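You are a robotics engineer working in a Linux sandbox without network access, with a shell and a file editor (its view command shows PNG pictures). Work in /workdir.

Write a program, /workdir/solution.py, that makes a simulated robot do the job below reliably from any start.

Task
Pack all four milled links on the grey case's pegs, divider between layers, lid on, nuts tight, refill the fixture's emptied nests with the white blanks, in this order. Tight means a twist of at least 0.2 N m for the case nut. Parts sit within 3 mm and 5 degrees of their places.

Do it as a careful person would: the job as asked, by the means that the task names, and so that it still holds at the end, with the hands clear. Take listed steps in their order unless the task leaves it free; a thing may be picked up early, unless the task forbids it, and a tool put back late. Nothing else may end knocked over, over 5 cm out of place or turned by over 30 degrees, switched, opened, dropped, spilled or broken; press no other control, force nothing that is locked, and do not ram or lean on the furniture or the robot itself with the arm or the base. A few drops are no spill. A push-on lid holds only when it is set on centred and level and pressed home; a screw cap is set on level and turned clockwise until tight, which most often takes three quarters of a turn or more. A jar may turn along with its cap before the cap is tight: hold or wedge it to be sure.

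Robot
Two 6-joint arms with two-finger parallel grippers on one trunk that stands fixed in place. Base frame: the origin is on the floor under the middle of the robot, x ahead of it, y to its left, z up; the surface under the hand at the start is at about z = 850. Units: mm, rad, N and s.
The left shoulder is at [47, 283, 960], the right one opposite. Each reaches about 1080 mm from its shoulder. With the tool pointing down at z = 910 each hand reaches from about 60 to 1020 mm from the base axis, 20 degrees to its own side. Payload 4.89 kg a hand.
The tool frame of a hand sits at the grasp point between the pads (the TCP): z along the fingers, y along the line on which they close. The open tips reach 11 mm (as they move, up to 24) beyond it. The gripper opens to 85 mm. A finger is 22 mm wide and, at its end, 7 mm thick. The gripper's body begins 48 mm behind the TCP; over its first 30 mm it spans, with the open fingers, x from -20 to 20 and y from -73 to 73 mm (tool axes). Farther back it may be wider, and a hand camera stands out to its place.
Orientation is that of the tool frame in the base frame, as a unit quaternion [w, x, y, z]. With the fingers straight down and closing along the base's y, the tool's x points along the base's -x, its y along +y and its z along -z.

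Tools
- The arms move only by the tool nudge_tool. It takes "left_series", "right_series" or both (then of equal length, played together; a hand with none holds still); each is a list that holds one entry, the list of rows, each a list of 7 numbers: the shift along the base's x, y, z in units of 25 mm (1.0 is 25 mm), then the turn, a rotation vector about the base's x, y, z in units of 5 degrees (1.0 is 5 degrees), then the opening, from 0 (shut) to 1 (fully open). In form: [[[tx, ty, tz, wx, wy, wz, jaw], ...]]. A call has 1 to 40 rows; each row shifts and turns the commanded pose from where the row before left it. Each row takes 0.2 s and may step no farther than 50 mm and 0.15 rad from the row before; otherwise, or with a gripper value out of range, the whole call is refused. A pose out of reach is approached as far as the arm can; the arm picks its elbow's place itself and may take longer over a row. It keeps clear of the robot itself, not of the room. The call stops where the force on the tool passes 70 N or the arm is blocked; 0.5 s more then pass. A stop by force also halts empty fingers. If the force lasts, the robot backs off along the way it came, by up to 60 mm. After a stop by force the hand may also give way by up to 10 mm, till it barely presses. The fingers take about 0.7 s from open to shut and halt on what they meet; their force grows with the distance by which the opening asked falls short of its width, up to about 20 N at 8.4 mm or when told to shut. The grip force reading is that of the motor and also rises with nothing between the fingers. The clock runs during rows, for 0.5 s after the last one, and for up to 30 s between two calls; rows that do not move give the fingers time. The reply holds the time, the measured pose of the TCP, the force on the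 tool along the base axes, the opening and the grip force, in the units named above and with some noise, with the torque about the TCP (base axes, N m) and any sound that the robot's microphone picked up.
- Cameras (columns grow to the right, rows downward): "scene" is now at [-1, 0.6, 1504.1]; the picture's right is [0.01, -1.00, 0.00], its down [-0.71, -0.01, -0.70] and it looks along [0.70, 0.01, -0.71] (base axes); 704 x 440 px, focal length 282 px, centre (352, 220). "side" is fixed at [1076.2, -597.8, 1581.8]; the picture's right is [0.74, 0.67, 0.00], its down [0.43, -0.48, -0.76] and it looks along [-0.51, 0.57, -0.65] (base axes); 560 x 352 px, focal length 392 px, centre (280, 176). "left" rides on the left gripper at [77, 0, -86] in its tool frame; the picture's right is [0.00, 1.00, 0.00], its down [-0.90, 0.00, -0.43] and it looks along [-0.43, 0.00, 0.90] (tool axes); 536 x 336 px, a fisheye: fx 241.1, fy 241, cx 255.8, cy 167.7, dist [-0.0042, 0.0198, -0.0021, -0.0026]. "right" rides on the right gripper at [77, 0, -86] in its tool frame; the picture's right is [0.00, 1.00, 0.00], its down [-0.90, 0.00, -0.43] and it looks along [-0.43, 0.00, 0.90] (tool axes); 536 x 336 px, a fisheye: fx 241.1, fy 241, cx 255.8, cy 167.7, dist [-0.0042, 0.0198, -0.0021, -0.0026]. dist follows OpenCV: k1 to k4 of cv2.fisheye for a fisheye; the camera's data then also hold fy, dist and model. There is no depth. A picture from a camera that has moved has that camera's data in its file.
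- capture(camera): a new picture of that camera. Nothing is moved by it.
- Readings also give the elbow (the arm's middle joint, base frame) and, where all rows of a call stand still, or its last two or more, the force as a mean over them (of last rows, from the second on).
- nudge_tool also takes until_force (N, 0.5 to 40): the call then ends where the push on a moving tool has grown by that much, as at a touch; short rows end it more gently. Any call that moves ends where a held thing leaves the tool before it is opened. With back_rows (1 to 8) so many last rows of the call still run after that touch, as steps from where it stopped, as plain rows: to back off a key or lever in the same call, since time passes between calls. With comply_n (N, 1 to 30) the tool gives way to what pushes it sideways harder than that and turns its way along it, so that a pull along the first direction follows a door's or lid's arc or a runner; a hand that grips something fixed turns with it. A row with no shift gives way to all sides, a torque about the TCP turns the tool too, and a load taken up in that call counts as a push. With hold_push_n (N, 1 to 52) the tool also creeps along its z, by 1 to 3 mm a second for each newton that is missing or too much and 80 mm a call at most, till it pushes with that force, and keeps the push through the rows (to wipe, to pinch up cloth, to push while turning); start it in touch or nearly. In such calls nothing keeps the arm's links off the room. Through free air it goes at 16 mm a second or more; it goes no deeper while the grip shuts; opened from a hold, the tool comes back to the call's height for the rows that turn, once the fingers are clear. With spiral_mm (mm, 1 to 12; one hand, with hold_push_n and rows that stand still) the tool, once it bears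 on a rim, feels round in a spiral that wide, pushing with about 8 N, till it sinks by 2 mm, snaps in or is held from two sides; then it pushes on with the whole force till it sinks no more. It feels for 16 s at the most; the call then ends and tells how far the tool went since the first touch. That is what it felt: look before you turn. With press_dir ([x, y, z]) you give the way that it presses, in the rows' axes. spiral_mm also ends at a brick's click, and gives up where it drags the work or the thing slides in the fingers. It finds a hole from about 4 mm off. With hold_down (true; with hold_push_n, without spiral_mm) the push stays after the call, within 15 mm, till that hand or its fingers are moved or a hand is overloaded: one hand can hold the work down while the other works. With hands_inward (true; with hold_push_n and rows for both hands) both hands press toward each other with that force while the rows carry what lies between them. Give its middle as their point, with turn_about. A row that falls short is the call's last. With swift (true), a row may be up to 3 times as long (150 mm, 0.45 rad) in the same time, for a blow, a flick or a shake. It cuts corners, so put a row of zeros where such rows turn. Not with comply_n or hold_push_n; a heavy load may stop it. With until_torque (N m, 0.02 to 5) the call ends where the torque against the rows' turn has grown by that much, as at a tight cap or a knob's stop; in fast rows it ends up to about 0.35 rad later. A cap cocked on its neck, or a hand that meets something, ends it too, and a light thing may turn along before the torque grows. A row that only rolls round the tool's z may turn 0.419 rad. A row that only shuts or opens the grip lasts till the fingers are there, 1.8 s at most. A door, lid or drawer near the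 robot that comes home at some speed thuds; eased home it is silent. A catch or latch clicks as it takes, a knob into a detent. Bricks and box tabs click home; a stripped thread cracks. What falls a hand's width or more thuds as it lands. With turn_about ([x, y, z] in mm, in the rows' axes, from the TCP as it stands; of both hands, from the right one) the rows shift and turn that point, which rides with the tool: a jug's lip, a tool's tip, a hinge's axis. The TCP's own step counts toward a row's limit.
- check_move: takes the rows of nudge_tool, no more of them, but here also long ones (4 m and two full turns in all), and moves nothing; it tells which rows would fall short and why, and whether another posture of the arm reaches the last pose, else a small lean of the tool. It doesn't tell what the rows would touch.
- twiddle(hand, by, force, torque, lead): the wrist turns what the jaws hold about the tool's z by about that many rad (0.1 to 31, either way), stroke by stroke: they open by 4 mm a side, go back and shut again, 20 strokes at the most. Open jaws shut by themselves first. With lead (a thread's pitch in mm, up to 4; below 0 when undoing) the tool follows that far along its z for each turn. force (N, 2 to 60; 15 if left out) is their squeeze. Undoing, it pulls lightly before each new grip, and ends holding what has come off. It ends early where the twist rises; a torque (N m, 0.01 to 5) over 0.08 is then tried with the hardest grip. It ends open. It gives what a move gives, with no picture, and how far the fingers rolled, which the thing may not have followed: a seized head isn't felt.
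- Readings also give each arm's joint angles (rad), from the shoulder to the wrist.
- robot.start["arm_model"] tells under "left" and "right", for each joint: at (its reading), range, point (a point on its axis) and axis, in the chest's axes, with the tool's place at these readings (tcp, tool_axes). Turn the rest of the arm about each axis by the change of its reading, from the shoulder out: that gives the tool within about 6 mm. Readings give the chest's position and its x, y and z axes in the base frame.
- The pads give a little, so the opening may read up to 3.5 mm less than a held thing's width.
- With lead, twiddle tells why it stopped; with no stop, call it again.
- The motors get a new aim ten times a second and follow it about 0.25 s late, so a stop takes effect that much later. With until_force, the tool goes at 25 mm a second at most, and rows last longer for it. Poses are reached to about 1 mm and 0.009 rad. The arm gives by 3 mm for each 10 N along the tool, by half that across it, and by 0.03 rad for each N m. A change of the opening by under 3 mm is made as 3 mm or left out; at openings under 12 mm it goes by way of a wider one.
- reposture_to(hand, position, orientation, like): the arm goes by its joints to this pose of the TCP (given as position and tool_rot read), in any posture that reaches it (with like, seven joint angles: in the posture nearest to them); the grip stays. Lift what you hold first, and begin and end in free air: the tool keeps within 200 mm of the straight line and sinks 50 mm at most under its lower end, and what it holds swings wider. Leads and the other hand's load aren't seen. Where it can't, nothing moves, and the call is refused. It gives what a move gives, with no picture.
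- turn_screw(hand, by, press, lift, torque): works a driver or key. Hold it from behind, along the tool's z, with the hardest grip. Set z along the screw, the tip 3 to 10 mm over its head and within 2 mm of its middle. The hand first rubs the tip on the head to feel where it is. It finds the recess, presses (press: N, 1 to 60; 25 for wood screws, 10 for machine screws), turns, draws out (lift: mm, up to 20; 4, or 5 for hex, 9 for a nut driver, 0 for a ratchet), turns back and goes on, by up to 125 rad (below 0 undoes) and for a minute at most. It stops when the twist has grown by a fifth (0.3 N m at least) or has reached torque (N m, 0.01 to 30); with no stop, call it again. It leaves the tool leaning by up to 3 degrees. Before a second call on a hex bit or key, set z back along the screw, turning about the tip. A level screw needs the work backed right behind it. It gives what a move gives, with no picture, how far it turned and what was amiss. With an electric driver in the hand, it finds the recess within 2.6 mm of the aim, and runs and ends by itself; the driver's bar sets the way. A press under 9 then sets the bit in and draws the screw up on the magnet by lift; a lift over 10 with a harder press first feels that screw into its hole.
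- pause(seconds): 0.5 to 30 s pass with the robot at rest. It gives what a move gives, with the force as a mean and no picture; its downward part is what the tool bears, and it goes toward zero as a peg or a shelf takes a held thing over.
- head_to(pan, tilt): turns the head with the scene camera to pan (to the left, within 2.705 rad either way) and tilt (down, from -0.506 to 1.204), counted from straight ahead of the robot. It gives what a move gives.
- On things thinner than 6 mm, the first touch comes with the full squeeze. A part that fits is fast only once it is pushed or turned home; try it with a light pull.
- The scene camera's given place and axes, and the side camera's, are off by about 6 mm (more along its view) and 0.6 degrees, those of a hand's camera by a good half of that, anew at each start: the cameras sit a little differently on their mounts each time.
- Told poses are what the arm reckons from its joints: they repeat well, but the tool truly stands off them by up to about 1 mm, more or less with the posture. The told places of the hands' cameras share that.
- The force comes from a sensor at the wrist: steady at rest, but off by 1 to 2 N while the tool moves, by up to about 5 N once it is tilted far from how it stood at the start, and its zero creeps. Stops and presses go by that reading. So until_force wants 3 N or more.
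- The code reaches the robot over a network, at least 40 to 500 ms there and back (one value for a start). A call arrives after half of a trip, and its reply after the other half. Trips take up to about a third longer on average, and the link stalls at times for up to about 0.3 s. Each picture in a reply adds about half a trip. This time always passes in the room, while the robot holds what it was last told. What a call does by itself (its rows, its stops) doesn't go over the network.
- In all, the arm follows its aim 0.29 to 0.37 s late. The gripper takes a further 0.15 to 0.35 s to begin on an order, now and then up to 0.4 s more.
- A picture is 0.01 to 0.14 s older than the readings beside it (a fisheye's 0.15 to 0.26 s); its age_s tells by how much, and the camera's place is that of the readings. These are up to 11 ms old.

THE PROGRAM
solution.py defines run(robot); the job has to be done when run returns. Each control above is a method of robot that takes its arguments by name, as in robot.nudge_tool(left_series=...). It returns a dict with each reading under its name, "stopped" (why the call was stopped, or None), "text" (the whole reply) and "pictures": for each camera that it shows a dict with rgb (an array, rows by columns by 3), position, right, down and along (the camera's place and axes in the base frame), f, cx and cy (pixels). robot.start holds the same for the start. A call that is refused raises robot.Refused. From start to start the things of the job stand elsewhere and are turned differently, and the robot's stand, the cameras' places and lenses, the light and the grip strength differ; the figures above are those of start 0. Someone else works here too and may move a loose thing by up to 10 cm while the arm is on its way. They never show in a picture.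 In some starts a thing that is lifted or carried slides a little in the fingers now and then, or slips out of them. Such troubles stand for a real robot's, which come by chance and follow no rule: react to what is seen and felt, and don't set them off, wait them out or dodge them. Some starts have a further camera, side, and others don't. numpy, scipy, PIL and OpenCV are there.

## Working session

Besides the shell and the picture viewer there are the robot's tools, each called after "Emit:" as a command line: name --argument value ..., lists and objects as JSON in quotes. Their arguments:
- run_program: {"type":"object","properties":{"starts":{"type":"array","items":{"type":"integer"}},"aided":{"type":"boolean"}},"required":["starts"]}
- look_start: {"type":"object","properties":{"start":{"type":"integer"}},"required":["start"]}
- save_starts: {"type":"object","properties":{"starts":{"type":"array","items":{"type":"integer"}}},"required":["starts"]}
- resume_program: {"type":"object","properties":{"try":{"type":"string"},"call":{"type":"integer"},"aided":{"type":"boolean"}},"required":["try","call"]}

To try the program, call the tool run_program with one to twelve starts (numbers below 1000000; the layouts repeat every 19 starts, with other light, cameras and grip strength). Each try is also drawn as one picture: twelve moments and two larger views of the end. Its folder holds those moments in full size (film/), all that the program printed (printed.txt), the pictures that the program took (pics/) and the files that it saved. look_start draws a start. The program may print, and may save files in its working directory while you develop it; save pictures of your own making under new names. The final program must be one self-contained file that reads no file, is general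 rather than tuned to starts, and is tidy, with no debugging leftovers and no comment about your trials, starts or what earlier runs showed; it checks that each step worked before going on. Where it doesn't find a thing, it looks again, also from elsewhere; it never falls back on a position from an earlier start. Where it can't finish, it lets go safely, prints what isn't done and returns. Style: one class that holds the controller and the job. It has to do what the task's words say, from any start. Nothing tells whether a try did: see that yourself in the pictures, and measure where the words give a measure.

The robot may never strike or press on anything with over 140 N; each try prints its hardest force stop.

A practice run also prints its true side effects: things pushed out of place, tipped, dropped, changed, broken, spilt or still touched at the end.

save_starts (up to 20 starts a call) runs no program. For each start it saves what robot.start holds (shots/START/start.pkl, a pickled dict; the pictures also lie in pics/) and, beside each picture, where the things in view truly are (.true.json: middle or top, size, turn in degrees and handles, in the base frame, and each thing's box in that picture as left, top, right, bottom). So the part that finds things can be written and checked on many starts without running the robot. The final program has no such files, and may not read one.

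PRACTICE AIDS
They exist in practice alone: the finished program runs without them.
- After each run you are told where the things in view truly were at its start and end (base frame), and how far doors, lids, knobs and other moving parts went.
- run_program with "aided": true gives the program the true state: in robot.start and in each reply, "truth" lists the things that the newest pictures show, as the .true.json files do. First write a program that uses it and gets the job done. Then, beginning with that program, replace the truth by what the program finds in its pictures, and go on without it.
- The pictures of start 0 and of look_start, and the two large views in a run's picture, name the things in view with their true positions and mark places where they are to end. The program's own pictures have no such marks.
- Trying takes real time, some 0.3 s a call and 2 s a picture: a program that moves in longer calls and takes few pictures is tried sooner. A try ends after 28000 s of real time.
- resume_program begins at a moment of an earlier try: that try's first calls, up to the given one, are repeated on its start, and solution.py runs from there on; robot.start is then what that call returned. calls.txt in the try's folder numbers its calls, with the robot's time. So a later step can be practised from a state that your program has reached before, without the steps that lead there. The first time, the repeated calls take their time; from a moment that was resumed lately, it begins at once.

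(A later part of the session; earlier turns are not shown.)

```bash
cd /workdir && cat src/5_handle* src/6_rescue*
```

```text
    # ------------------------------------------------------------------ picking

    @staticmethod
    def grasp_for(kind, lean, along=0.0):
        """The tool's pose in the frame of the part that it grips; along shifts it toward the camera's side."""
        lean = 0.0 if kind in NUTS else lean
        along += KNOB_Y - 1.5 if kind == "divider" else 0
        sine = np.sin(np.radians(lean))
        tips = tool_pose(-along - 8 * sine, 0, TIP_HEIGHT[kind] + 11 * sine, 0, lean)
        return frame(yaw=90 * (kind in PLATES)) @ tips @ frame(z=-tip_reach(GRIP_WIDTH[kind]))

    @staticmethod
    def facing(part, grasp, heading):
        """The part's pose, end for end if that brings the tool's yaw nearer to this heading."""
        return min((part, part @ frame(yaw=180)), key=lambda pose: abs(yaw_of(pose @ grasp) - heading))

    def plan_grip(self, part, place):
        """The hand and grasp that best reach both the part and its place, and the reach that they have to spare."""
        plans = []
        for hand, lean, heading in itertools.product(place.hands, (LEAN, 32, 38), (25, -25)):
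            grasp = self.grasp_for(place.kind, lean, place.along)
            start = self.facing(part, grasp, heading) @ grasp
            end = self.facing(place.seat(), grasp, place.heading[hand]) @ grasp
            spare = min(self.spare_reach(hand, shifted(tool, z=z)) for tool in (start, end) for z in (0, 45))
            spare = -100 if self.near_guard(hand, shifted(start, z=72)) else spare
            merit = (min(spare, 25) - 0.5 * (lean - LEAN) + 0.002 * SIDE[hand] * (start[1, 3] + end[1, 3])
                     - 0.001 * abs(yaw_of(start) - yaw_of(end)))
            plans.append(SimpleNamespace(hand=hand, grasp=grasp, tool=start, spare=spare, merit=merit))
        return max(plans, key=lambda plan: plan.merit)

    def roomy_yaw(self, nut, others):
        """The turn of the fingers that keeps them clear of the case and of these other nuts."""
        def room(yaw):
            line = carried(frame(*nut[:3, 3], yaw), box_corners((0,), np.linspace(-58, 58, 13), (0,)))[:, None, :2]
            walls = carried(self.case, MODELS["case"][:, POINT])[:, :2]
            gaps = [np.linalg.norm(line[3:-3] - other[:2, 3], axis=2).min() - 25 for other in others]
            return min(12, np.linalg.norm(line - walls, axis=2).min() - 15, *gaps)
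        return max((0, 30, -30, 60, -60, 90), key=room)

    def pick_loose(self, part, place):
        """Picks up the part that was seen about here, and tells with which hand; None if it is not there."""
        kind, close = place.kind, False
        freedom = ON_UNKNOWN_LEVEL if kind == "link" else ON_BENCH
        for _ in range(6):
            if close:
                if self.move(plan.hand, shifted(plan.tool, z=30), step=5.0, still=1, until_force=6):
                    self.move(plan.hand, shifted(self.aim[plan.hand], z=15), still=2)
            else:
                plan = self.plan_grip(part, place)
                if plan.spare < 0:
                    return None
                if freedom == ON_BENCH:
                    part = shifted(part, z=self.bench[plan.hand] - part[2, 3])
                self.travel(plan.hand, self.raised(plan.hand, shifted(plan.tool, z=72)), FULL_OPENING)
            results = self.search(self.look(plan.hand), kind, part, 130, freedom=freedom, count=20 if kind == "nut" else 8)
            poses = sorted((found.pose for found in results if found.support > 0.75 and self.is_loose(kind, found.pose)),
                           key=lambda pose: apart(pose, part))
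            trace("  pick look", plan.hand, close, *map(show, results))  #DBG
            if not poses and not close:
                return None
            if not poses:
                close = False
                continue
            seen = frame(*poses[0][:3, 3], self.roomy_yaw(poses[0], poses[1:])) if kind == "nut" else poses[0]
            seen = self.facing(seen, plan.grasp, yaw_of(plan.tool))
            if close and apart(seen, part) < 5:
                self.pick(plan.hand, kind, seen, plan.grasp)
                return plan.hand
            close, part, plan.tool = apart(seen, part) < 25, seen, seen @ plan.grasp
        return None

    def pick(self, hand, kind, part, grasp, leeway=5.0, room=12.0):
        """Closes the fingers on the part, at most leeway higher than planned, and lifts it a little."""
        tool, over, opening = part @ grasp, approach(part @ grasp), GRIP_WIDTH[kind] + room
        self.move(hand, shifted(over, z=max(0.0, (self.aim[hand] - over)[2, 3])), opening=opening, step=20, still=2)
        self.move(hand, over, tool, step=5.0, until_force=5.0)
        short = np.linalg.norm((self.pose(hand) - tool)[:3, 3])
        if short < leeway:
            self.set_opening(hand, 0)
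        trace("  grip", hand, kind, show(tool), "short", round(short, 1), "width", self.width(hand), self.readings[hand + "_grasp_force"], self.readings[hand + "_wrist_force"])  #DBG
        for view in self.overviews:
            view.disturbed.append((kind, part))
        if short < leeway and -4 < self.width(hand) - GRIP_WIDTH[kind] < leeway / 2:
            grip = np.linalg.inv(self.pose(hand)) @ part
            centring = carried(grip, carried(grasp, (0, 0, tip_reach(GRIP_WIDTH[kind]))))[1]
            self.held[hand], self.lost_at = SimpleNamespace(kind=kind, grip=shifted(grip, y=-centring)), None
            if not self.move(hand, shifted(self.aim[hand], z=24), step=5.0, until_force=12):
                return
        self.lost_at = part
        self.failed_grips.append(SimpleNamespace(part=part, tool=tool))
        self.let_go(hand, opening)
        raise RuntimeError(f"the fingers did not get hold of the {kind}")

    def let_go(self, hand, opening, rise=45.0):
        self.held[hand] = None
        self.set_opening(hand, opening)
        self.move(hand, shifted(self.aim[hand], z=rise), step=15)

    def measure_grip(self, hand):
        """Measures how the held part sits in the fingers, and returns the view of what lies around it."""
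        held, view = self.held[hand], self.look(hand)
        guess, pads, nut = view.tool @ held.grip, view.tool @ frame(z=18), held.kind == "nut"
        slides = [shifted(pads @ turn((0, pitch, 0)) @ np.linalg.inv(pads) @ guess, z=-slide)
                  for slide in (0, 4, 8, 12) for pitch in ((0,) if nut else (0, 8, -8))]
        fits = [self.fit([view], held.kind, slid, SLID_DOWN if nut else IN_HAND) for slid in slides]
        found = max(fits, key=lambda fit: fit.support + 0.1 * (fit is fits[0]))
        change = six_of(np.linalg.inv(guess) @ found.pose)
        trace("  held", show(found), "change", change.round(2), [round(f.support, 2) for f in fits])  #DBG
        if held.kind not in PLATES and np.abs(change[2:5]).max() < (1.5 if nut else 2.5):
            found = self.fit([view], held.kind, guess, NOT_TIPPED)  # glare on a small part feigns a slight tilt
            trace("  held level", show(found), "change", six_of(np.linalg.inv(guess) @ found.pose).round(2))  #DBG
        if found.support > 0.6:
            held.grip = np.linalg.inv(view.tool) @ found.pose
        return self.without(view, self.part_solids(held.kind, view.tool @ held.grip))

    # ------------------------------------------------------------------ placing

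    def tool_for(self, hand, seat, heading):
        """The tool's pose with the held part at this seat."""
        grasp = np.linalg.inv(self.held[hand].grip)
        if self.held[hand].kind == "nut":
            seat = frame(*seat[:3, 3], heading - yaw_of(grasp))
        return self.facing(seat, grasp, heading) @ grasp

    def line_up(self, hand, place):
        """Measures the held part and its place in one picture, from beside the place or else from higher up."""
        (x, y), height = place.view_from
        for farther in (0, 0, 70, 0):
            seat = place.seat()
            tool = self.tool_for(hand, seat, place.heading[hand])
            aside = carried(frame(yaw=yaw_of(tool)), (x + farther, y, 0))
            self.travel(hand, shifted(tool, *aside[:2], self.bench[hand] + height + farther - seat[2, 3]))
            if place.measure(self.measure_grip(hand)) and apart(place.seat(), seat) < 15:
                trace("  seat", show(place.seat()))  #DBG
                return self.tool_for(hand, place.seat(), place.heading[hand])
        raise RuntimeError(f"the place of the {place.kind} could not be measured")

    def insert(self, hand, tool, place, probes):
        """Lowers the held part into its place; where it lands on an edge, tries a little to the side."""
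        self.move(hand, shifted(tool, z=self.aim[hand][2, 3] - tool[2, 3]), step=30)
        if self.lower(hand, self.aim[hand][2, 3] - tool[2, 3] - place.entry - 7, step=5.0):
            self.move(hand, shifted(self.aim[hand], z=10))
            return False
        for x, y in probes:
            self.settle(hand, shifted(tool, x * place.play, y * place.play, place.entry + 2), 0.45 * place.play)
            touched = self.lower(hand, place.entry + 7)
            short = self.pose(hand)[2, 3] - tool[2, 3]
            trace("  probe", x, y, "short", round(short, 2), "off", (self.pose(hand)[:2, 3] - tool[:2, 3]).round(2), self.readings[hand + "_wrist_force"], self.readings[hand + "_torque"])  #DBG
            if 1.5 < short < place.guided:
                self.lower(hand, short + 5, force=10.0)
                short = self.pose(hand)[2, 3] - tool[2, 3]
                trace("  pushed", round(short, 2))  #DBG
            if touched and short < min(3.5, 0.6 * place.guided):
                return True
            self.move(hand, shifted(self.aim[hand], z=place.entry + 4 - short), step=6.0)
            if not touched:
                break
        return False

    def put(self, hand, place):
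        """Sets the held part into its place and makes sure that it sits there."""
        rounds = (PROBES[first:first + place.tries] for first in range(0, len(PROBES), place.tries))
        if not any(self.insert(hand, self.line_up(hand, place), place, probes) for probes in rounds):
            raise RuntimeError(f"the {place.kind} did not go into its place")
        self.let_go(hand, GRIP_WIDTH[place.kind] + place.release, place.view_from[1] + self.bench[hand] - place.seat()[2, 3])
        self.move(hand, opening=FULL_OPENING, still=3)
        if not (self.sits(self.look(hand), place) or self.sits(self.look_over(place.seat(), 190, hand), place)):
            self.lost_at = place.seat()
            raise RuntimeError(f"the {place.kind} does not sit in its place")

    def sits(self, view, place):
        """Whether the part is seen in its place. A white blank, felt to go in, may be lost in the fixture's glare."""
        place.check(view)
        found = self.fit([view], place.kind, place.seat(), NOT_TIPPED if place.kind == "nut" else IN_HAND)
        trace("  placed", show(found), six_of(np.linalg.inv(place.seat()) @ found.pose).round(2))  #DBG
        if place.kind == "blank" and found.support < 0.8:
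            return True
        return found.support > 0.6 and coincide(found.pose, place.seat(), 2.8)

    # ------------------------------------------------------------------ parts that have gone astray

    def retake(self, old):
        """Takes an overview again and leaves clear only what has changed, or where the hands have been."""
        self.travel(old.hand, old.tool, FULL_OPENING)
        view, around = self.look(old.hand), np.ones((5, 5), np.uint8)
        before = old.image * np.median((view.image[view.clear] + 1) / (old.image[view.clear] + 1), axis=0)
        before = before.astype(np.float32)
        excess = np.maximum(view.image - cv2.dilate(before, around), cv2.erode(before, around) - view.image)
        changed = ndimage.binary_opening(excess.max(axis=2) > 10 + 0.06 * before.mean(axis=2), np.ones((2, 2)))
        untouched = self.without(view, [solid for part in old.disturbed for solid in self.part_solids(*part)]).clear
        view.clear &= ndimage.maximum_filter(changed | view.clear & ~untouched, 13)
        view.centre = old.centre
        cv2.imwrite(f"fresh{self.shots}.png", (view.lens["rgb"] * (0.3 + 0.7 * view.clear[..., None]))[..., ::-1].astype(np.uint8))  #DBG
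        return view

    def views_for_search(self):
        """Yields the first overviews anew, beginning where the part was lost, and then plain views of that place."""
        lost = self.lost_at[:2, 3]
        for old in sorted(self.first_views, key=lambda view: np.linalg.norm(view.centre - lost)):
            yield self.retake(old)
        for offset in ((0, 0), (90, 0), (0, 130), (0, -130)):
            view = self.look_over(frame(*lost + offset, BENCH_Z), 280)
            view.centre = lost + offset
            yield view

    def brass_spots(self, views, centre, reach, heights):
        """The points around centre at which all these views show a lump of brass, the clearest first."""
        offsets = np.arange(-reach, reach, 2.0)
        points = np.stack(np.meshgrid(centre[0] + offsets, centre[1] + offsets, heights, indexing="ij"), axis=-1)
        scores = []
        for view in views:
            size = int(22 * view.lens["f"] / (view.camera[2, 3] - BENCH_Z)) | 1
            brass = cv2.GaussianBlur(brassiness(view.image) * view.clear, (size, size), size / 3)
            scores.append(ndimage.map_coordinates(brass, np.moveaxis(self.project(view, points), -1, 0)[::-1], order=1))
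        score = np.prod(scores, axis=0) ** (1 / len(views))
        peaks = (score == ndimage.maximum_filter(score, 11)) & (score > 0.25)
        trace("   brass", [(p.round(0), round(s, 2)) for s, p in sorted(zip(score[peaks], points[peaks]), key=lambda a: -a[0])[:4]])  #DBG
        return points[peaks][np.argsort(-score[peaks])]

    def fallen_poses(self, view, kind, centre, reach):
        """Matches of a bar or plate around centre, at all the heights at which it can rest."""
        return [found for height in (0, 14, 28, 46, 78, 96)
                for found in self.search(view, kind, frame(*centre, BENCH_Z + height), reach, freedom=FALLEN)]

    def leads(self, kind):
        """Yields points of the bench where the lost part may lie, each with the overviews that show it there."""
        yield self.lost_at[:2, 3], []
        for view in self.views_for_search():
            if kind == "nut":
                points = self.brass_spots([view], view.centre, 330, [BENCH_Z + 30])
            else:
                results = self.ranked(found for found in self.fallen_poses(view, kind, view.centre, 280)
                                      if found.seen > 0.5 and found.support > 0.7 and self.is_loose(kind, found.pose)
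                                      and -15 < found.pose[2, 3] - BENCH_Z < FIXTURE_TOP + 20)
                trace("  fallen", *map(show, results[:5]))  #DBG
                points = [found.pose[:3, 3] for found in results]
            for point in points[:3]:
                yield point[:2], [view]

    def inspect(self, place, kind, point, overviews, centred=False):
        """Measures from two sides the lost part that may lie about this point; None if it is not there."""
        hand = self.nearer_hand(frame(*point))
        target = frame(*point, self.depths(hand, np.array([(*point, 0.0)]), self.blocks(), 15.0, 50.0)[0])
        views = [self.look_over(target, 190, hand, aside) for aside in ((-5, -40), (-55, 40))]
        if apart(target, place.seat()) < 130:
            place.measure(views[1])
        if kind == "nut":
            spots = self.brass_spots(views + overviews, point, 70, BENCH_Z + np.arange(0, 120, 2.0))[:2]
            postures = [("nut", 0, 0, 11), ("nut upside down", 0, 0, 5)]
            postures += [(*posture, yaw, 12) for posture in (("nut", 38), ("nut on edge", 0)) for yaw in range(0, 360, 20)]
            guesses = [(posture, frame(*spot, yaw) @ turn((0, tilt, 0)) @ frame(z=-middle))
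                       for spot in spots for posture, tilt, yaw, middle in postures]
            guesses += [(kind, found.pose) for view in views
                        for found in self.search(view, kind, frame(*point, self.bench[hand]), 70)]
        else:
            guesses = [(kind, found.pose) for view in views for found in self.fallen_poses(view, kind, point, 70)]
        results = []
        for posture, guess in guesses:
            found = self.fit(views, posture, guess, FALLEN)
            failures = sum(np.linalg.norm((found.pose - failed.part)[:3, 3]) < 6 for failed in self.failed_grips)
            tipped = np.linalg.norm(six_of(np.linalg.inv(guess) @ found.pose)[3:])
            found.merit = found.support - 0.005 * tipped - 0.04 * failures
            if found.merit > (0.8 if kind == "bar on edge" else 0.62) and found.seen > 0.25:
                results.append(found)
        results.sort(key=lambda found: -found.merit)
        trace("  inspect", point.round(0), *[show(f) + "%.2f" % f.merit + "R" * bool(self.rests(hand, f)) + "N" * self.is_new(f) + "L" * any(self.looks_right(view, f) for view in views) for f in self.ranked(results)[:4]])  #DBG
        for found in results:
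            alike = kind == "nut" or any(self.looks_right(view, found) for view in views)
            if alike and self.is_loose(kind, found.pose) and self.rests(hand, found) and self.is_new(found):
                if centred or np.linalg.norm(found.pose[:2, 3] - point) < 30:
                    return found
                again = self.inspect(place, kind, found.pose[:2, 3], [], centred=True)
                return again if again and again.merit > found.merit - 0.05 else found
        return None

    def is_new(self, found):
        """Whether the first overviews do not show the same edges there, or a part has since been taken from there."""
        if any(np.linalg.norm((found.pose - pose)[:3, 3]) < 25 for _, pose in self.first_views[0].disturbed):
            return True
        fits = (self.fit([view], found.kind, found.pose, (2, 2, 2, 1, 1, 1), (2.5, 1.5)) for view in self.first_views)
        return all(fit.seen < 0.5 or fit.support < 0.9 * found.support for fit in fits)

    @staticmethod
    def rescue_grips(found):
        """Yields ways to grip a fallen part, each as its pose and a grasp. A rolled bar can be held across its corners."""
        kind, bar = found.kind, SIZE[found.kind][0] == SIZE["link"][0]
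        roll = np.degrees(np.arcsin(found.pose[2, 1]))
        for back in (0, roll / 2, roll) if kind in BARS and abs(roll) > 8 else (0,):
            part = found.pose @ frame(z=8) @ turn((-back, 0, 0)) @ frame(z=-8 - abs(back) / 8)
            for yaw, lean, along in itertools.product(range(0, 360, 20 if kind in ROUND else 180), (LEAN, 0, 38),
                                                      (0, 8, -8, 18, -18, 35, -35) if bar else (0,)):
                yield SimpleNamespace(part=part, grasp=frame(yaw=yaw) @ LinkPacker.grasp_for(kind, lean, along),
                                      merit=-0.1 * abs(along) - 0.15 * abs(back))

    def plan_rescue(self, found):
        """The grip on a fallen part that is within reach, keeps clear of things and is unlike those that failed."""
        blocks, plans = self.blocks(), []
        for room in (10, 5):
            solids = self.gripper_solids(GRIP_WIDTH[found.kind] + room) + [CAMERA_BODY]
            body = np.vstack([(solid[:, None] + solid).reshape(-1, 3) / 2 for solid in solids])
            for hand, plan in ((hand, plan) for hand in HANDS for plan in self.rescue_grips(found)):
                plan.hand, plan.room, tool = hand, room, plan.part @ plan.grasp
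                spare = min(self.spare_reach(hand, pose) for pose in (tool, approach(tool)))
                if spare < 4 or abs(yaw_of(tool)) > 135 or self.near_guard(hand, approach(tool)):
                    continue
                swept = np.vstack([carried(pose, body) for pose in (tool, approach(tool))])
                blocked = max(0.0, self.depths(hand, swept, blocks, margin=1.5).max())
                likeness = sum(1 / (1 + np.sum((six_of(np.linalg.inv(failed.tool) @ tool) / 20) ** 2))
                               for failed in self.failed_grips)
                plan.merit += (min(spare, 20) - blocked - 15 * likeness + 0.8 * room - 0.01 * abs(yaw_of(tool))
                               - 0.02 * tilt_of(tool) + 2 * (hand == self.nearer_hand(found.pose)))
                plan.note = (show(tool), room, round(float(blocked), 1))  #DBG
                plans.append(plan)
        return max(plans, key=lambda plan: plan.merit, default=None)

    def seize(self, found):
        """Picks up a fallen part, and tells with which hand; None if no grip is within reach."""
        for nest in NESTS:
            if found.kind in BARS and coincide(found.pose, self.nests[nest] @ frame(yaw=90), 4.0):
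                return self.fetch_from_nest(nest, found.kind)
        plan = self.plan_rescue(found)
        trace("  seize", show(found), plan and (plan.hand, round(plan.merit, 1), plan.note))  #DBG
        if plan:
            over = self.raised(plan.hand, approach(plan.part @ plan.grasp))
            self.travel(plan.hand, self.within_reach(plan.hand, over), FULL_OPENING)
            self.pick(plan.hand, found.kind, plan.part, plan.grasp, leeway=9.0, room=plan.room)
        return plan and plan.hand

    def set_aside(self, hand):
        """Lays the held part down on a free spot; a bar on edge so that it tips flat."""
        kind, grasp = self.held[hand].kind, np.linalg.inv(self.held[hand].grip)
        heading = frame(yaw=90 * SIDE[hand])
        posture = heading if kind == "nut on edge" else heading @ frame(yaw=-yaw_of(grasp))
        for x, y in self.free_spots:
            tool = frame(x, y, self.bench[hand]) @ turn((0, 42 * (kind == "bar on edge"), 0)) @ posture @ grasp
            self.travel(hand, shifted(tool, z=35))
            self.lower(hand, 50)
            trace("  laid", kind, x, y, round((self.pose(hand) - tool)[2, 3], 1))  #DBG
            if (self.pose(hand) - tool)[2, 3] < 13:
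                break
        self.held[hand], self.laid_at = None, shifted(heading, x, y, self.bench[hand])
        self.set_opening(hand, GRIP_WIDTH[kind] + 10)
        self.move(hand, self.aim[hand] @ frame(z=-35), step=10)

    def turn_up(self, hand, kind):
        """Brings the part that was laid down right way up, gripping it anew for each quarter turn."""
        while kind in QUARTER_TURNED:
            length, _, height = SIZE[kind]
            tips = tool_pose(min(length / 2, 42 - length / 2) - 9.5, 0, max(0, height - 42) + 6.5, 0, -32)
            grasp = tips @ frame(z=-tip_reach(GRIP_WIDTH[kind]))
            self.travel(hand, shifted(self.laid_at @ grasp, z=45), GRIP_WIDTH[kind] + 20)
            self.pick(hand, kind, self.laid_at, grasp, room=20.0)
            kind, held = QUARTER_TURNED[kind], self.held[hand]
            held.kind, held.grip = kind, held.grip @ frame(z=height / 2) @ turn((0, -90, 0)) @ frame(z=-length / 2)
            self.set_aside(hand)

    def lies_pocket_down(self, hand):
        """Whether the link that was laid down shows its smooth side; brings its pose up to date."""
        view = self.look_over(self.laid_at, 190, hand)
        results = self.search(view, "link", self.laid_at, 60, freedom=ON_BENCH)
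        if not results:
            return False
        self.laid_at = self.facing(results[0].pose, frame(), 90 * SIDE[hand])
        across = np.arange(-11.0, 12.0)
        shades = np.log([self.colours(view, self.laid_at, box_corners(np.arange(-14, 15, 2), (y,), (16,))).mean()
                         for y in across])
        trace("  pocket", show(results[0]), np.std(shades - np.polyval(np.polyfit(across, shades, 1), across)).round(3))  #DBG
        return np.std(shades - np.polyval(np.polyfit(across, shades, 1), across)) < 0.02

    def rescue(self, place):
        """Lays a lost part on a free spot, right way up, and tells True; False if it has fallen into its place."""
        kinds = (place.kind, "bar on edge") if place.kind in BARS else (place.kind,)
        for found in filter(None, (self.inspect(place, kind, *lead) for kind in kinds for lead in self.leads(kind))):
            if found.kind == place.kind != "nut" and coincide(found.pose, place.seat(), 2.8):
                return False
            hand = self.seize(found)
            if hand:
                self.set_aside(hand)
                self.turn_up(hand, found.kind)
                if place.kind == "link" and self.lies_pocket_down(hand):
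                    self.turn_up(hand, "link upside down")
                return True
        self.lost_at = self.laid_at = None
        raise RuntimeError(f"the lost {place.kind} was not found")
```

```bash
cd /workdir && cat src/7_nuts* src/8_job*; sed -n 1,400p runs/029_start2/log.txt | grep -n "move left" | head -30
```

```text
    # ------------------------------------------------------------------ tightening

    def roll(self, hand, degrees, opening, step=23.0, still=0, **options):
        """Sets the opening and then rolls the tool about its own axis, clockwise for a positive angle."""
        self.jaw[hand] = opening / FULL_OPENING
        count = int(np.ceil(abs(degrees) / step))
        axis, advance = self.aim[hand][:3, 2], NUT_PITCH * degrees / 360
        turning = [*map(float, np.r_[axis * advance / 25, axis * degrees / 5] / count), self.jaw[hand]]
        resting = [0.0] * 6 + [self.jaw[hand]]
        rows = [resting] + [turning] * count + [resting] * still
        self.readings.update(self.robot.nudge_tool(**{hand + "_series": [rows]}, **options))
        stopped = self.readings["stopped"]
        self.aim[hand] = self.pose(hand) if stopped else self.aim[hand] @ frame(z=advance, yaw=degrees)
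        trace("   roll", round(degrees), round(yaw_of(self.pose(hand)), 1), self.width(hand), self.readings[hand + "_grasp_force"], self.readings[hand + "_torque"][2], (stopped or "")[:18], [(t["centre"][2], t.get("yaw")) for t in self.readings.get("truth", []) if t["name"] == "case nut" and np.hypot(*(t["centre"] - self.pose(hand)[:3, 3])[:2]) < 20])  #DBG
        return stopped

    def hold_case(self, hand, end):
        """Presses shut fingers on the lid, at the corner farthest from the nut that is to be turned."""
        outward = SIDE[hand] * np.sign(self.case[1, 1])
        corner = carried(self.case, (-end * 58, outward * 42, LID_TOP))
        tool = tool_pose(*corner, 90 * SIDE[hand], 42) @ frame(11, 0, -tip_reach(0))
        self.parked.discard(hand)
        self.fly(hand, shifted(tool, y=70 * SIDE[hand], z=80), 0)
        self.move(hand, shifted(tool, z=12), step=25)
        if not self.lower(hand, 18) or abs(self.pose(hand)[2, 3] - tool[2, 3]) > 5:
            raise RuntimeError("the second hand did not find the lid")
        self.move(hand, still=5, hold_push_n=16, press_dir=[0, 0, -1], hold_down=True)
        trace("  holding", show(tool), show(self.pose(hand)), self.readings[hand + "_wrist_force"])  #DBG

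    def release_case(self, hand):
        self.move(hand, shifted(self.pose(hand), z=25), shifted(self.pose(hand), y=70 * SIDE[hand], z=80), step=25)
        self.park(hand)

    def run_down(self, hand):
        """Turns the nut in long strokes until it meets the lid, and tells whether it did."""
        for _ in range(12):
            self.roll(hand, yaw_of(self.aim[hand]) - 125, NUT_OPENING)
            seated = self.roll(hand, 250, 0, until_torque=0.15)
            if seated or self.width(hand) < GRIP_WIDTH["nut"] - 5:
                return bool(seated)
        return False

    def pull_tight(self, hand):
        """Turns the nut slowly up to a safe margin over the twist asked, or as far as the fingers hold."""
        for torque in (1.7 * TIGHT, 1.7 * TIGHT, 1.2 * TIGHT, 1.05 * TIGHT):
            self.roll(hand, yaw_of(self.aim[hand]) - 40.5, NUT_OPENING)
            self.set_opening(hand, 0)
            trace("  try torque", round(torque, 2))  #DBG
            if "torque" in (self.roll(hand, 48, 0, step=1.25, until_torque=torque) or ""):
                return True
        return False

    def find_nut(self, hand, end):
        """The pose of the nut on this end's stud, seen from where the hand is to turn it; None if it is not seen."""
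        self.travel(hand, tool_pose(*carried(self.case, (end * STUD_X, 0, 105)), 90 * SIDE[hand]), FULL_OPENING)
        view = self.look(hand)
        self.measure_case(view, "closed case")
        seat = self.case @ frame(end * STUD_X, 0, LID_TOP)
        found = max((self.fit([view], "nut", shifted(seat, z=z), SLID_DOWN) for z in (0, 5)), key=lambda fit: fit.support)
        trace("  tight nut", show(found), six_of(np.linalg.inv(seat) @ found.pose).round(2))  #DBG
        return found.pose if found.support > 0.55 else None

    def tighten(self, hand, end):
        """Runs down and tightens the nut on this end's stud while the other hand holds the case."""
        other, nut = HANDS[hand == "left"], self.find_nut(hand, end)
        axis = (self.case @ frame(x=end * STUD_X) if nut is None else nut)[:2, 3]
        self.travel(hand, tool_pose(*axis, self.case[2, 3] + LID_TOP + 60, 90 * SIDE[hand]), NUT_OPENING)
        self.lower(hand, 60 - 3.5 - tip_reach(GRIP_WIDTH["nut"]), step=5.0)
        try:
            self.hold_case(other, end)
            return self.run_down(hand) and self.pull_tight(hand)
        finally:
            self.let_go(hand, NUT_OPENING)
            self.release_case(other)

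    # ------------------------------------------------------------------ the places of the parts

    def measure_case(self, view, kind="case"):
        found = self.find_near(view, kind, self.case)
        if found:
            self.case = found.pose
        return bool(found)

    def measure_divider(self, view):
        if not self.measure_case(view):
            return False
        seat = self.case @ frame(z=CASE_FLOOR + 16)
        found = self.fit([view], "divider", seat, (2, 2, 0.5, 0.1, 0.1, 1), (3.5, 2.5, 1.5, 1.5))
        trace("  divider in case", show(found), six_of(np.linalg.inv(self.case) @ found.pose).round(2))  #DBG
        if found.support > 0.6:
            self.divider_in_case = np.linalg.inv(self.case) @ found.pose
        return True

    def measure_nest(self, view, nest):
        found = self.find_near(view, nest, self.nests[nest])
        if found:
            self.nests[nest] = found.pose
        return bool(found)

    def place(self, kind, seat, **details):
        """What there is to know about setting a part down.

        seat gives the part's pose at its place, measure brings that up to date from a view, and check does so
        once the part is there. view_from is where the part is held for that view: a shift in the heading's axes
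        and a height above the bench. The part may first touch at entry above its seat, is held by its guides
        from guided on, and has play to all sides. After so many tries the grip is measured anew, as a touch may
        shift it. The fingers open by release to let go.
        """
        place = SimpleNamespace(kind=kind, seat=seat, hands=HANDS, heading={"left": 90, "right": -90}, along=0.0,
                                measure=self.measure_case, view_from=((50, 0), 76), play=1.0, tries=4, release=10,
                                spots_tried=[])
        vars(place).update(details)
        vars(place).setdefault("check", place.measure)
        return place

    def link_place(self, layer, end):
        def seat():
            floor = self.divider_in_case @ frame(z=SIZE["divider"][2]) if layer else frame(z=CASE_FLOOR)
            return self.case @ floor @ frame(end * PEG_X, 0, 0, 90)
        return self.place("link", seat, measure=self.measure_divider if layer else self.measure_case,
                          view_from=((25, 0), 80), entry=PEG_HEIGHT + 1, guided=PEG_HEIGHT - 1.5, release=5)

    def divider_place(self):
        return self.place("divider", lambda: self.case @ frame(z=CASE_FLOOR + 16), entry=CASE_RIM - 20, guided=8, tries=1)

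    def lid_place(self):
        return self.place("lid", lambda: self.case @ frame(z=CASE_RIM), check=lambda view: self.measure_case(view, "closed case"),
                          view_from=((60, 0), 72), entry=STUD_TOP - CASE_RIM, guided=14.5, play=0.7)

    def nut_place(self, end):
        return self.place("nut", lambda: self.case @ frame(end * STUD_X, 0, STUD_TOP - NUT_DROP),
                          hands=HANDS if end > 0 else ("left",),
                          measure=lambda view: self.measure_case(view, "closed case"), view_from=((35, 0), 76),
                          entry=NUT_DROP, guided=4.5, play=0.8)

    def nest_place(self, nest):
        heading, along = NEST_GRIP[nest]
        return self.place("blank", lambda: self.nests[nest] @ frame(yaw=90), hands=("left",), heading={"left": heading},
                          along=along, measure=lambda view: self.measure_nest(view, nest), view_from=((0, heading), 115),
                          entry=NEST_WALL, guided=11, play=0.6, release=6)

    # ------------------------------------------------------------------ the job

    def fetch_loose(self, place):
        for hint in self.hints(place.kind, place.spots_tried) if self.laid_at is None else [self.laid_at]:
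            hand = self.pick_loose(hint, place)
            if hand:
                return hand
        self.lost_at, place.spots_tried = place.seat() if self.laid_at is None else self.laid_at, []
        raise RuntimeError(f"no loose {place.kind} was found")

    def fetch_from_nest(self, nest, kind="link"):
        heading, along = NEST_GRIP[nest]
        grasps = [self.grasp_for(kind, lean, along) for lean in (LEAN, 32, 38)]
        part = self.nests[nest] @ frame(yaw=heading)
        grasp = max(grasps, key=lambda grasp: min(25, self.spare_reach("left", shifted(part @ grasp, z=45))))
        self.travel("left", shifted(part @ grasp, z=45), FULL_OPENING)
        if not self.measure_nest(self.look("left"), nest):
            raise RuntimeError(f"the {nest} could not be measured")
        self.pick("left", kind, self.nests[nest] @ frame(yaw=heading), grasp)
        return "left"

    def persist(self, attempts, action, *arguments):
        """Tries the action again after each setback, so many times at most, and returns its result."""
        for _ in range(attempts):
            try:
                return action(*arguments)
            except RuntimeError as setback:
                print(f"Setback: {setback}.")
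                trace("!!!!! SETBACK", setback, "call", self.robot.n, show(self.lost_at))  #DBG
        raise RuntimeError("too many setbacks")

    def bring(self, place, nest):
        """One attempt to bring a part to its place, from whatever state the attempt before left it in."""
        for hand in HANDS:
            if self.held[hand]:
                self.set_aside(hand)
        if self.lost_at is None or self.rescue(place):
            place.hand = self.fetch_from_nest(nest) if nest and self.laid_at is None else self.fetch_loose(place)
            self.put(place.hand, place)

    def transfer(self, place, nest=None):
        """Brings a part to its place, from a nest or from where it lies loose."""
        trace("=====", place.kind, nest, self.readings["t"], "call", self.robot.n)  #DBG
        self.persist(14, self.bring, place, nest)
        self.placed.append(place)
        self.lost_at, self.laid_at, self.failed_grips = None, None, []

    def fasten(self, end):
        """Sets a nut on this end's stud and tightens it."""
        place = self.nut_place(end)
        self.transfer(place)
        for _ in range(4):
            tight = self.persist(3, self.tighten, place.hand, end)
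            nut = self.persist(3, self.find_nut, place.hand, end)
            if tight and (nut is None or (nut - self.case)[2, 3] < LID_TOP + 2):
                return
            if nut is None:
                self.lost_at = self.placed.pop().seat()
                self.transfer(place)
        raise RuntimeError("a nut did not get tight")

    def get_ready(self):
        """Checks the cameras, and finds the case, the nests and some free spots to lay things on."""
        self.first_views = [self.survey(*lookout) for lookout in LOOKOUTS[:2]]
        for hand in HANDS[::-1]:
            self.calibrate(hand)
        self.first_views += [self.survey(*lookout) for lookout in LOOKOUTS[2:4]]
        self.case = self.find_fixed("case")
        nest = self.find_fixed("right nest")
        self.nests = {"right nest": nest, "left nest": nest @ frame(y=NEST_PITCH)}
        self.first_views.append(self.survey(*carried(nest, (30, NEST_PITCH - 100, 0))[:2]))
        spots = [(nest[0, 3] - APRON, y) for y in (0, 120, -120)]
        self.free_spots = sorted(spots, key=lambda spot: round(self.clutter(spot), 2))
        trace("  spots", [(np.round(s), round(self.clutter(s), 4)) for s in self.free_spots])  #DBG

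    def work(self):
        steps = [
            ("finding the case and the fixture", lambda: self.persist(3, self.get_ready)),
            ("the first link", lambda: self.transfer(self.link_place(0, 1))),
            ("the second link", lambda: self.transfer(self.link_place(0, -1))),
            ("the divider", lambda: self.transfer(self.divider_place())),
            ("the third link", lambda: self.transfer(self.link_place(1, 1), "right nest")),
            ("the fourth link", lambda: self.transfer(self.link_place(1, -1), "left nest")),
            ("the lid", lambda: self.transfer(self.lid_place())),
            ("the far nut", lambda: self.fasten(1)),
            ("the near nut", lambda: self.fasten(-1)),
            ("the right blank", lambda: self.transfer(self.nest_place("right nest"))),
            ("the left blank", lambda: self.transfer(self.nest_place("left nest"))),
        ]
        steps = steps[getattr(self, "skip", 0):]  #DBG
        try:
            while steps:
                steps[0][1]()
                steps.pop(0)
                trace("STATE", {k: v for k, v in vars(self).items() if k in ("bench", "parked")}, "call", self.robot.n); dump(self, len(steps))  #DBG
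            print("The job is done.")
            trace("DONE", self.readings["t"])  #DBG
        except (RuntimeError, self.robot.Refused) as failure:
            print(f"Stopped: {failure}. Not done: {', '.join(name for name, _ in steps)}.")
            trace("!!!!! STOPPED", failure)  #DBG
        self.withdraw()

    def withdraw(self):
        """Lays down what is still held and takes both hands clear of the work."""
        for hand in sorted(HANDS, key=lambda hand: not self.held[hand]):
            try:
                if self.held[hand]:
                    self.set_aside(hand)
                self.park(hand)
            except (RuntimeError, self.robot.Refused) as failure:
                print(f"The {hand} hand could not be taken clear: {failure}.")


def run(robot):
    robot = Counted(robot)  #DBG
    LinkPacker(robot).work()
class Counted:  #DBG
    def __init__(s, r): s.r = r; s.n = 0; s.start = r.start; s.Refused = r.Refused  #DBG
    def __getattr__(s, k):  #DBG
        def call(**a):  #DBG
            s.n += 1; r = getattr(s.r, k)(**a)  #DBG
            for line in r.get("text", "").splitlines():  #DBG
                if "sound" in line or "heard" in line or "microphone" in line: trace("   SOUND call", s.n, line[:200])  #DBG
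            return r  #DBG
        return call  #DBG
def dump(P, left):  #DBG
    import pickle; pickle.dump(dict({k: v for k, v in vars(P).items() if k not in ("robot", "readings", "overviews", "first_views")}, placed=[(p.kind, p.seat()) for p in P.placed], firsts=[(v.shot, v.centre) for v in P.first_views], disturbed=P.first_views[0].disturbed, call=P.robot.n), open(f"state{11 - left}.pkl", "wb"))  #DBG
46:   move left (683.8 18.3 958.7 y89.86 t25.54) -> (773.5 328.4 993.9 y-43.27 t25.31) [-0.6, -1.4, -0.8] 0.0 the thing left the tool
55:   move left (779.2 376.5 961.7 y-58.76 t10.18) -> (779.9 377.4 963.5 y-58.63 t10.17) [-0.3, -1.0, 0.3] 42.5 stopped in row 7 (left hand): the force on the tool changed by as much as was asked; the commanded pose now lies on the row's line, as far along as th
58:   move left (315.8 -0.7 913.2 y90.00 t0.08) -> (655.3 275.2 1000.3 y-19.01 t7.26) [-0.3, -0.8, -0.4] 0.0 the thing left the tool
66:   move left (647.3 297.6 983.5 y-10.71 t7.70) -> (647.3 297.4 983.4 y-10.56 t7.69) [0.2, 0.1, -0.1] 0.0 the thing left the tool
75:   move left (619.4 339.1 878.0 y61.29 t25.41) -> (619.9 338.9 957.6 y61.38 t25.24) [0.1, 0.0, 1.1] 41.5 stopped in row 7 (left hand): the force on the tool changed by as much as was asked; the commanded pose now lies on the row's line, as far along as th
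82:   move left (607.8 317.4 877.1 y-118.69 t38.29) -> (608.1 318.1 946.1 y-118.61 t38.43) [-1.8, -0.5, -0.6] 41.5 stopped in row 10 (left hand): the force on the tool changed by as much as was asked; the commanded pose now lies on the row's line, as far along as t
89:   move left (624.9 349.0 875.9 y-118.72 t0.58) -> (626.2 347.5 955.2 y-118.50 t0.46) [0.4, -0.3, 1.4] 41.5 stopped in row 6 (left hand): the force on the tool changed by as much as was asked; the commanded pose now lies on the row's line, as far along as th
96:   move left (599.4 302.3 875.5 y61.29 t0.37) -> (599.9 302.6 912.5 y61.34 t0.36) [-1.9, 0.1, 0.9] 41.5 stopped in row 16 (left hand): the force on the tool changed by as much as was asked; the commanded pose now lies on the row's line, as far along as t
104:   move left (625.9 0.1 958.2 y89.73 t25.58) -> (675.6 28.2 977.6 y89.43 t25.58) [0.9, 1.3, 0.4] 0.0 the thing left the tool
116:   move left (315.8 27.2 863.2 y89.92 t37.96) -> (316.4 26.9 881.4 y89.54 t37.79) [1.2, 1.3, -1.6] 31.6 stopped in row 11 (left hand): the force on the tool changed by as much as was asked; the commanded pose now lies on the row's line, as far along as t
```

```bash
cd /workdir && ls runs/029_start2/pics | sed -n 25,45p; cat crop.py | head -30; python3 crop.py 2 2 029_start2:32 029_start2:33 029_start2:34 029_start2:35
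```

```text
033_left.json
033_left.png
037_left.json
037_left.png
040_left.json
040_left.png
044_left.json
044_left.png
048_left.json
048_left.png
051_left.json
051_left.png
056_right.json
056_right.png
060_left.json
060_left.png
063_left.json
063_left.png
066_left.json
066_left.png
068_left.json
# crop.py out scale cols run:pic:x0:y0:x1:y1 ...
import sys,glob,cv2,numpy as np
def picfile(run,n):
    fs=sorted(f for f in glob.glob(f'/workdir/runs/{run}/pics/*.png') if not f.split('/')[-1].startswith('000')); fs.sort(key=lambda f:int(f.split('/')[-1].split('_')[0]))
    return fs[n-1]
if __name__=='__main__':
    sc=float(sys.argv[1]); cols=int(sys.argv[2]); ims=[]
    for a in sys.argv[3:]:
        run,n,*b=a.split(':'); im=cv2.imread(picfile(run,int(n)))
        if b: x0,y0,x1,y1=map(int,b); im=im[y0:y1,x0:x1]
        im=cv2.resize(im,None,fx=sc,fy=sc,interpolation=cv2.INTER_CUBIC); cv2.putText(im,run[-7:]+' '+n,(4,14),0,.45,(0,255,255),1); ims.append(im)
    h=max(i.shape[0] for i in ims); w=max(i.shape[1] for i in ims)
    ims=[cv2.copyMakeBorder(i,0,h-i.shape[0],0,w-i.shape[1],0) for i in ims]
    while len(ims)%cols: ims.append(ims[0]*0)
    cv2.imwrite('/workdir/v/a.png',np.vstack([np.hstack(ims[i:i+cols]) for i in range(0,len(ims),cols)]))
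```

View /workdir/v/a.png

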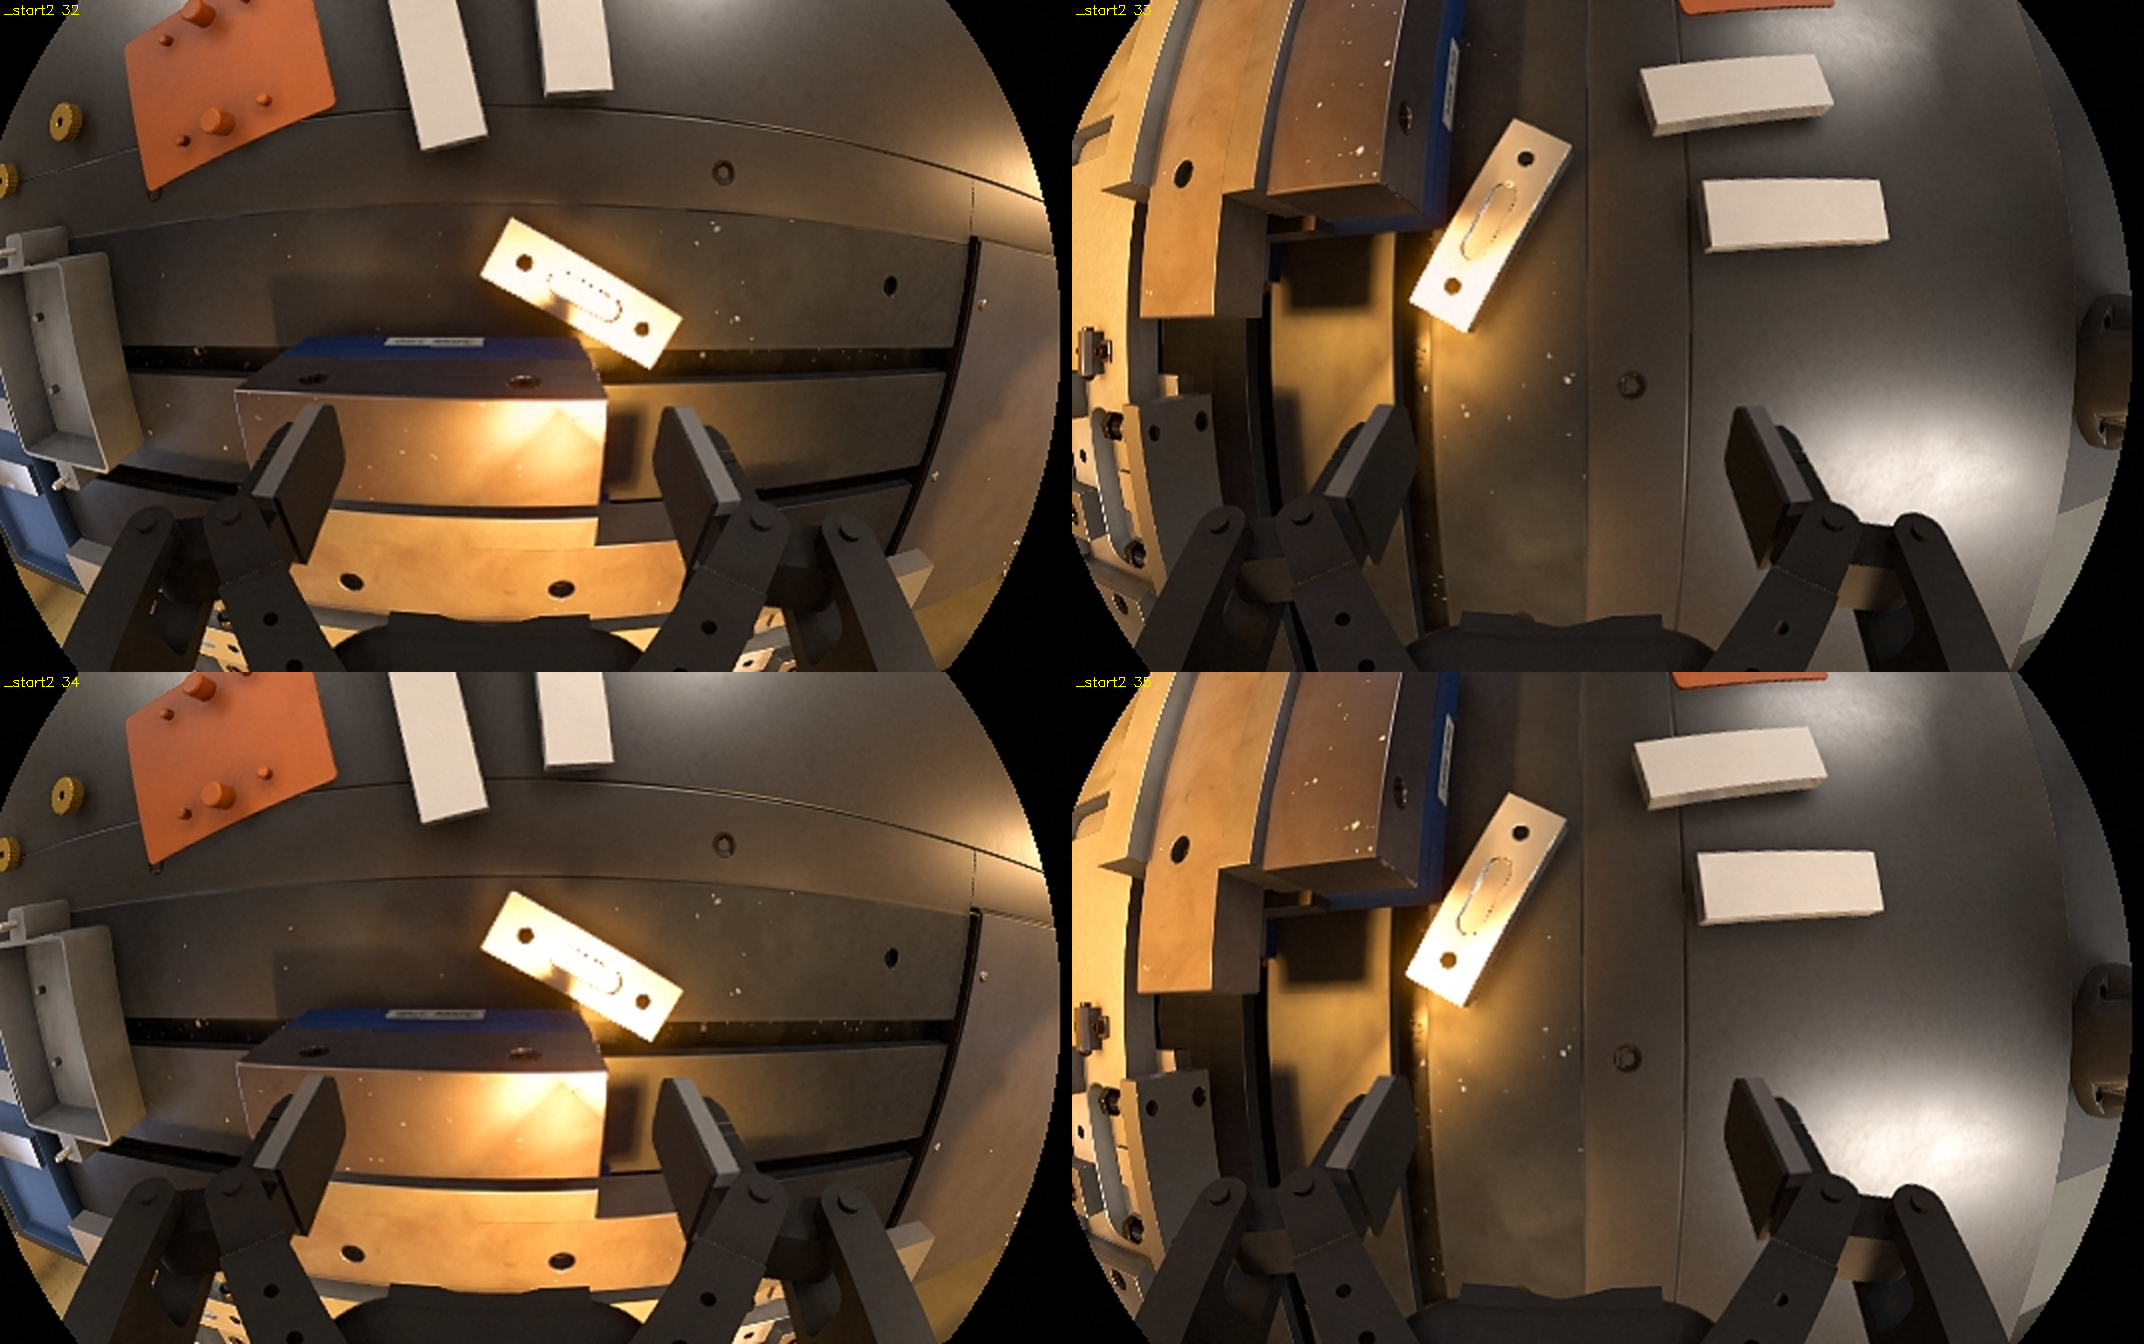

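```bash
cd /workdir && cat t28h.py; cat exp3.py | head -80; grep -n "STATE\|near <right nest\|calibrate " runs/029_start2/log.txt | head; cat mk3.sh; cat exp5.py
```

```text
from rv import *
import time
S.trace=lambda *a: print(re.sub(r' dbt [0-9.]+','',' '.join(map(str,a)))[:400]) if 'inspect' in a[0] else None
def load(run,n):
    P=fix(state(run,n)); P.first_views=[view(P,run,k) for k,_ in P.firsts]
    for v in P.first_views: v.disturbed=P.disturbed
    return P

class Dropper(Counted):
    P = None; countdown = None; drops = 0
    def nudge_tool(s, **a):
        P = s.P; hand = "left" if "left_series" in a else "right"; rows = a[hand + "_series"][0]; held = P.held[hand]
        real = Counted.__getattr__(s, "nudge_tool")
        if not held or s.countdown is None or held.kind not in (*BARS, *PLATES, "nut") or P.lost_at is not None: return real(**a)
        if s.countdown >= len(rows):
            s.countdown -= len(rows); return real(**a)
        k, s.countdown = s.countdown, (int(s.rng.integers(3, 11)) if s.rng.random() < 0.15 else None); wide = min(1.0, (GRIP_WIDTH[held.kind] + 9) / 85)
        first = [r[:6] + [r[6] if i < k else wide] for i, r in enumerate(rows[:k + 3] + [[0.0] * 7] * 3)][:40]
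        real(**{hand + "_series": [first]})
        r = dict(real(**{hand + "_series": [[[0.0] * 7] * 2]}))
        t = Counted.__getattr__(s, "capture")(camera=hand); P.shots += 1; at = np.array(r[hand + "_position"])
        trace("DROPPED", held.kind, at, r[hand + "_gripper_width"], [(t["centre"], t.get("yaw"), t.get("tilt")) for t in t.get("truth", []) if held.kind in t["name"] and "case" != t["name"][-4:] and "alum" not in t["name"] and np.hypot(*(t["centre"] - at)[:2]) < 200])
        if r[hand + "_gripper_width"] > 5 and rows[k + 3:]: return real(**{**a, hand + "_series": [rows[k + 3:]]})
        r["stopped"] = "the thing left the tool" if r[hand + "_gripper_width"] <= 5 else None
        return r
class Stressed(LinkPacker):
    def transfer(self, place, nest=None):
        rng = self.robot.rng
        self.robot.countdown = None if rng.random() > SHARE else int(rng.integers(3, 11))
        return super().transfer(place, nest)
def run(robot):
    R = Dropper(robot); R.P = Stressed(R); R.rng = np.random.default_rng(int(abs(robot.start["left_position"][0]) * 10) + SEED)
    R.P.work()
16:calibrate right lid [-0.57  0.02  2.1  -0.13  0.25 -0.    1.45  0.61 -1.77  0.11] (505.9 -249.4 849.5 y85.32 t0.00) miss80 0.602
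30:calibrate left divider [ 3.35  0.6  -2.08 -0.53  0.27 -0.15  1.72  4.22  3.21  0.28] (483.4 128.4 850.1 y-75.33 t0.00) miss80 0.53
38:  near <right nest (805.8 100.6 926.4 y-0.07 t0.01) sup 0.98 hol 1.00 seen 0.97 dbt 0.08>
101:  near <right nest (805.9 100.5 927.3 y-0.17 t0.05) sup 0.91 hol 0.92 seen 0.95 dbt 0.06>
#!/bin/bash
cd /workdir; ./build.sh; echo "SEED, SHARE = $1, ${2:-0.6}" >> solution.py; cat exp3.py >> solution.py; python3 -m py_compile solution.py
def work(self):
    try:
        self.persist(3, self.get_ready); dump(self, 10)
    except RuntimeError as e: print("FAILED ready", e); return
    for k, (end, nest) in enumerate(((1, "left nest"), (-1, "right nest"))):
        try:
            self.transfer(self.link_place(0, end), nest); print("OK", nest)
        except RuntimeError as e:
            print("FAILED", nest); self.lost_at, self.laid_at, self.failed_grips = None, None, []
        dump(self, 9 - k)
    self.withdraw()
Stressed.work = work
Stressed.persist = lambda self, n, *a: LinkPacker.persist(self, min(n, 7), *a)
```

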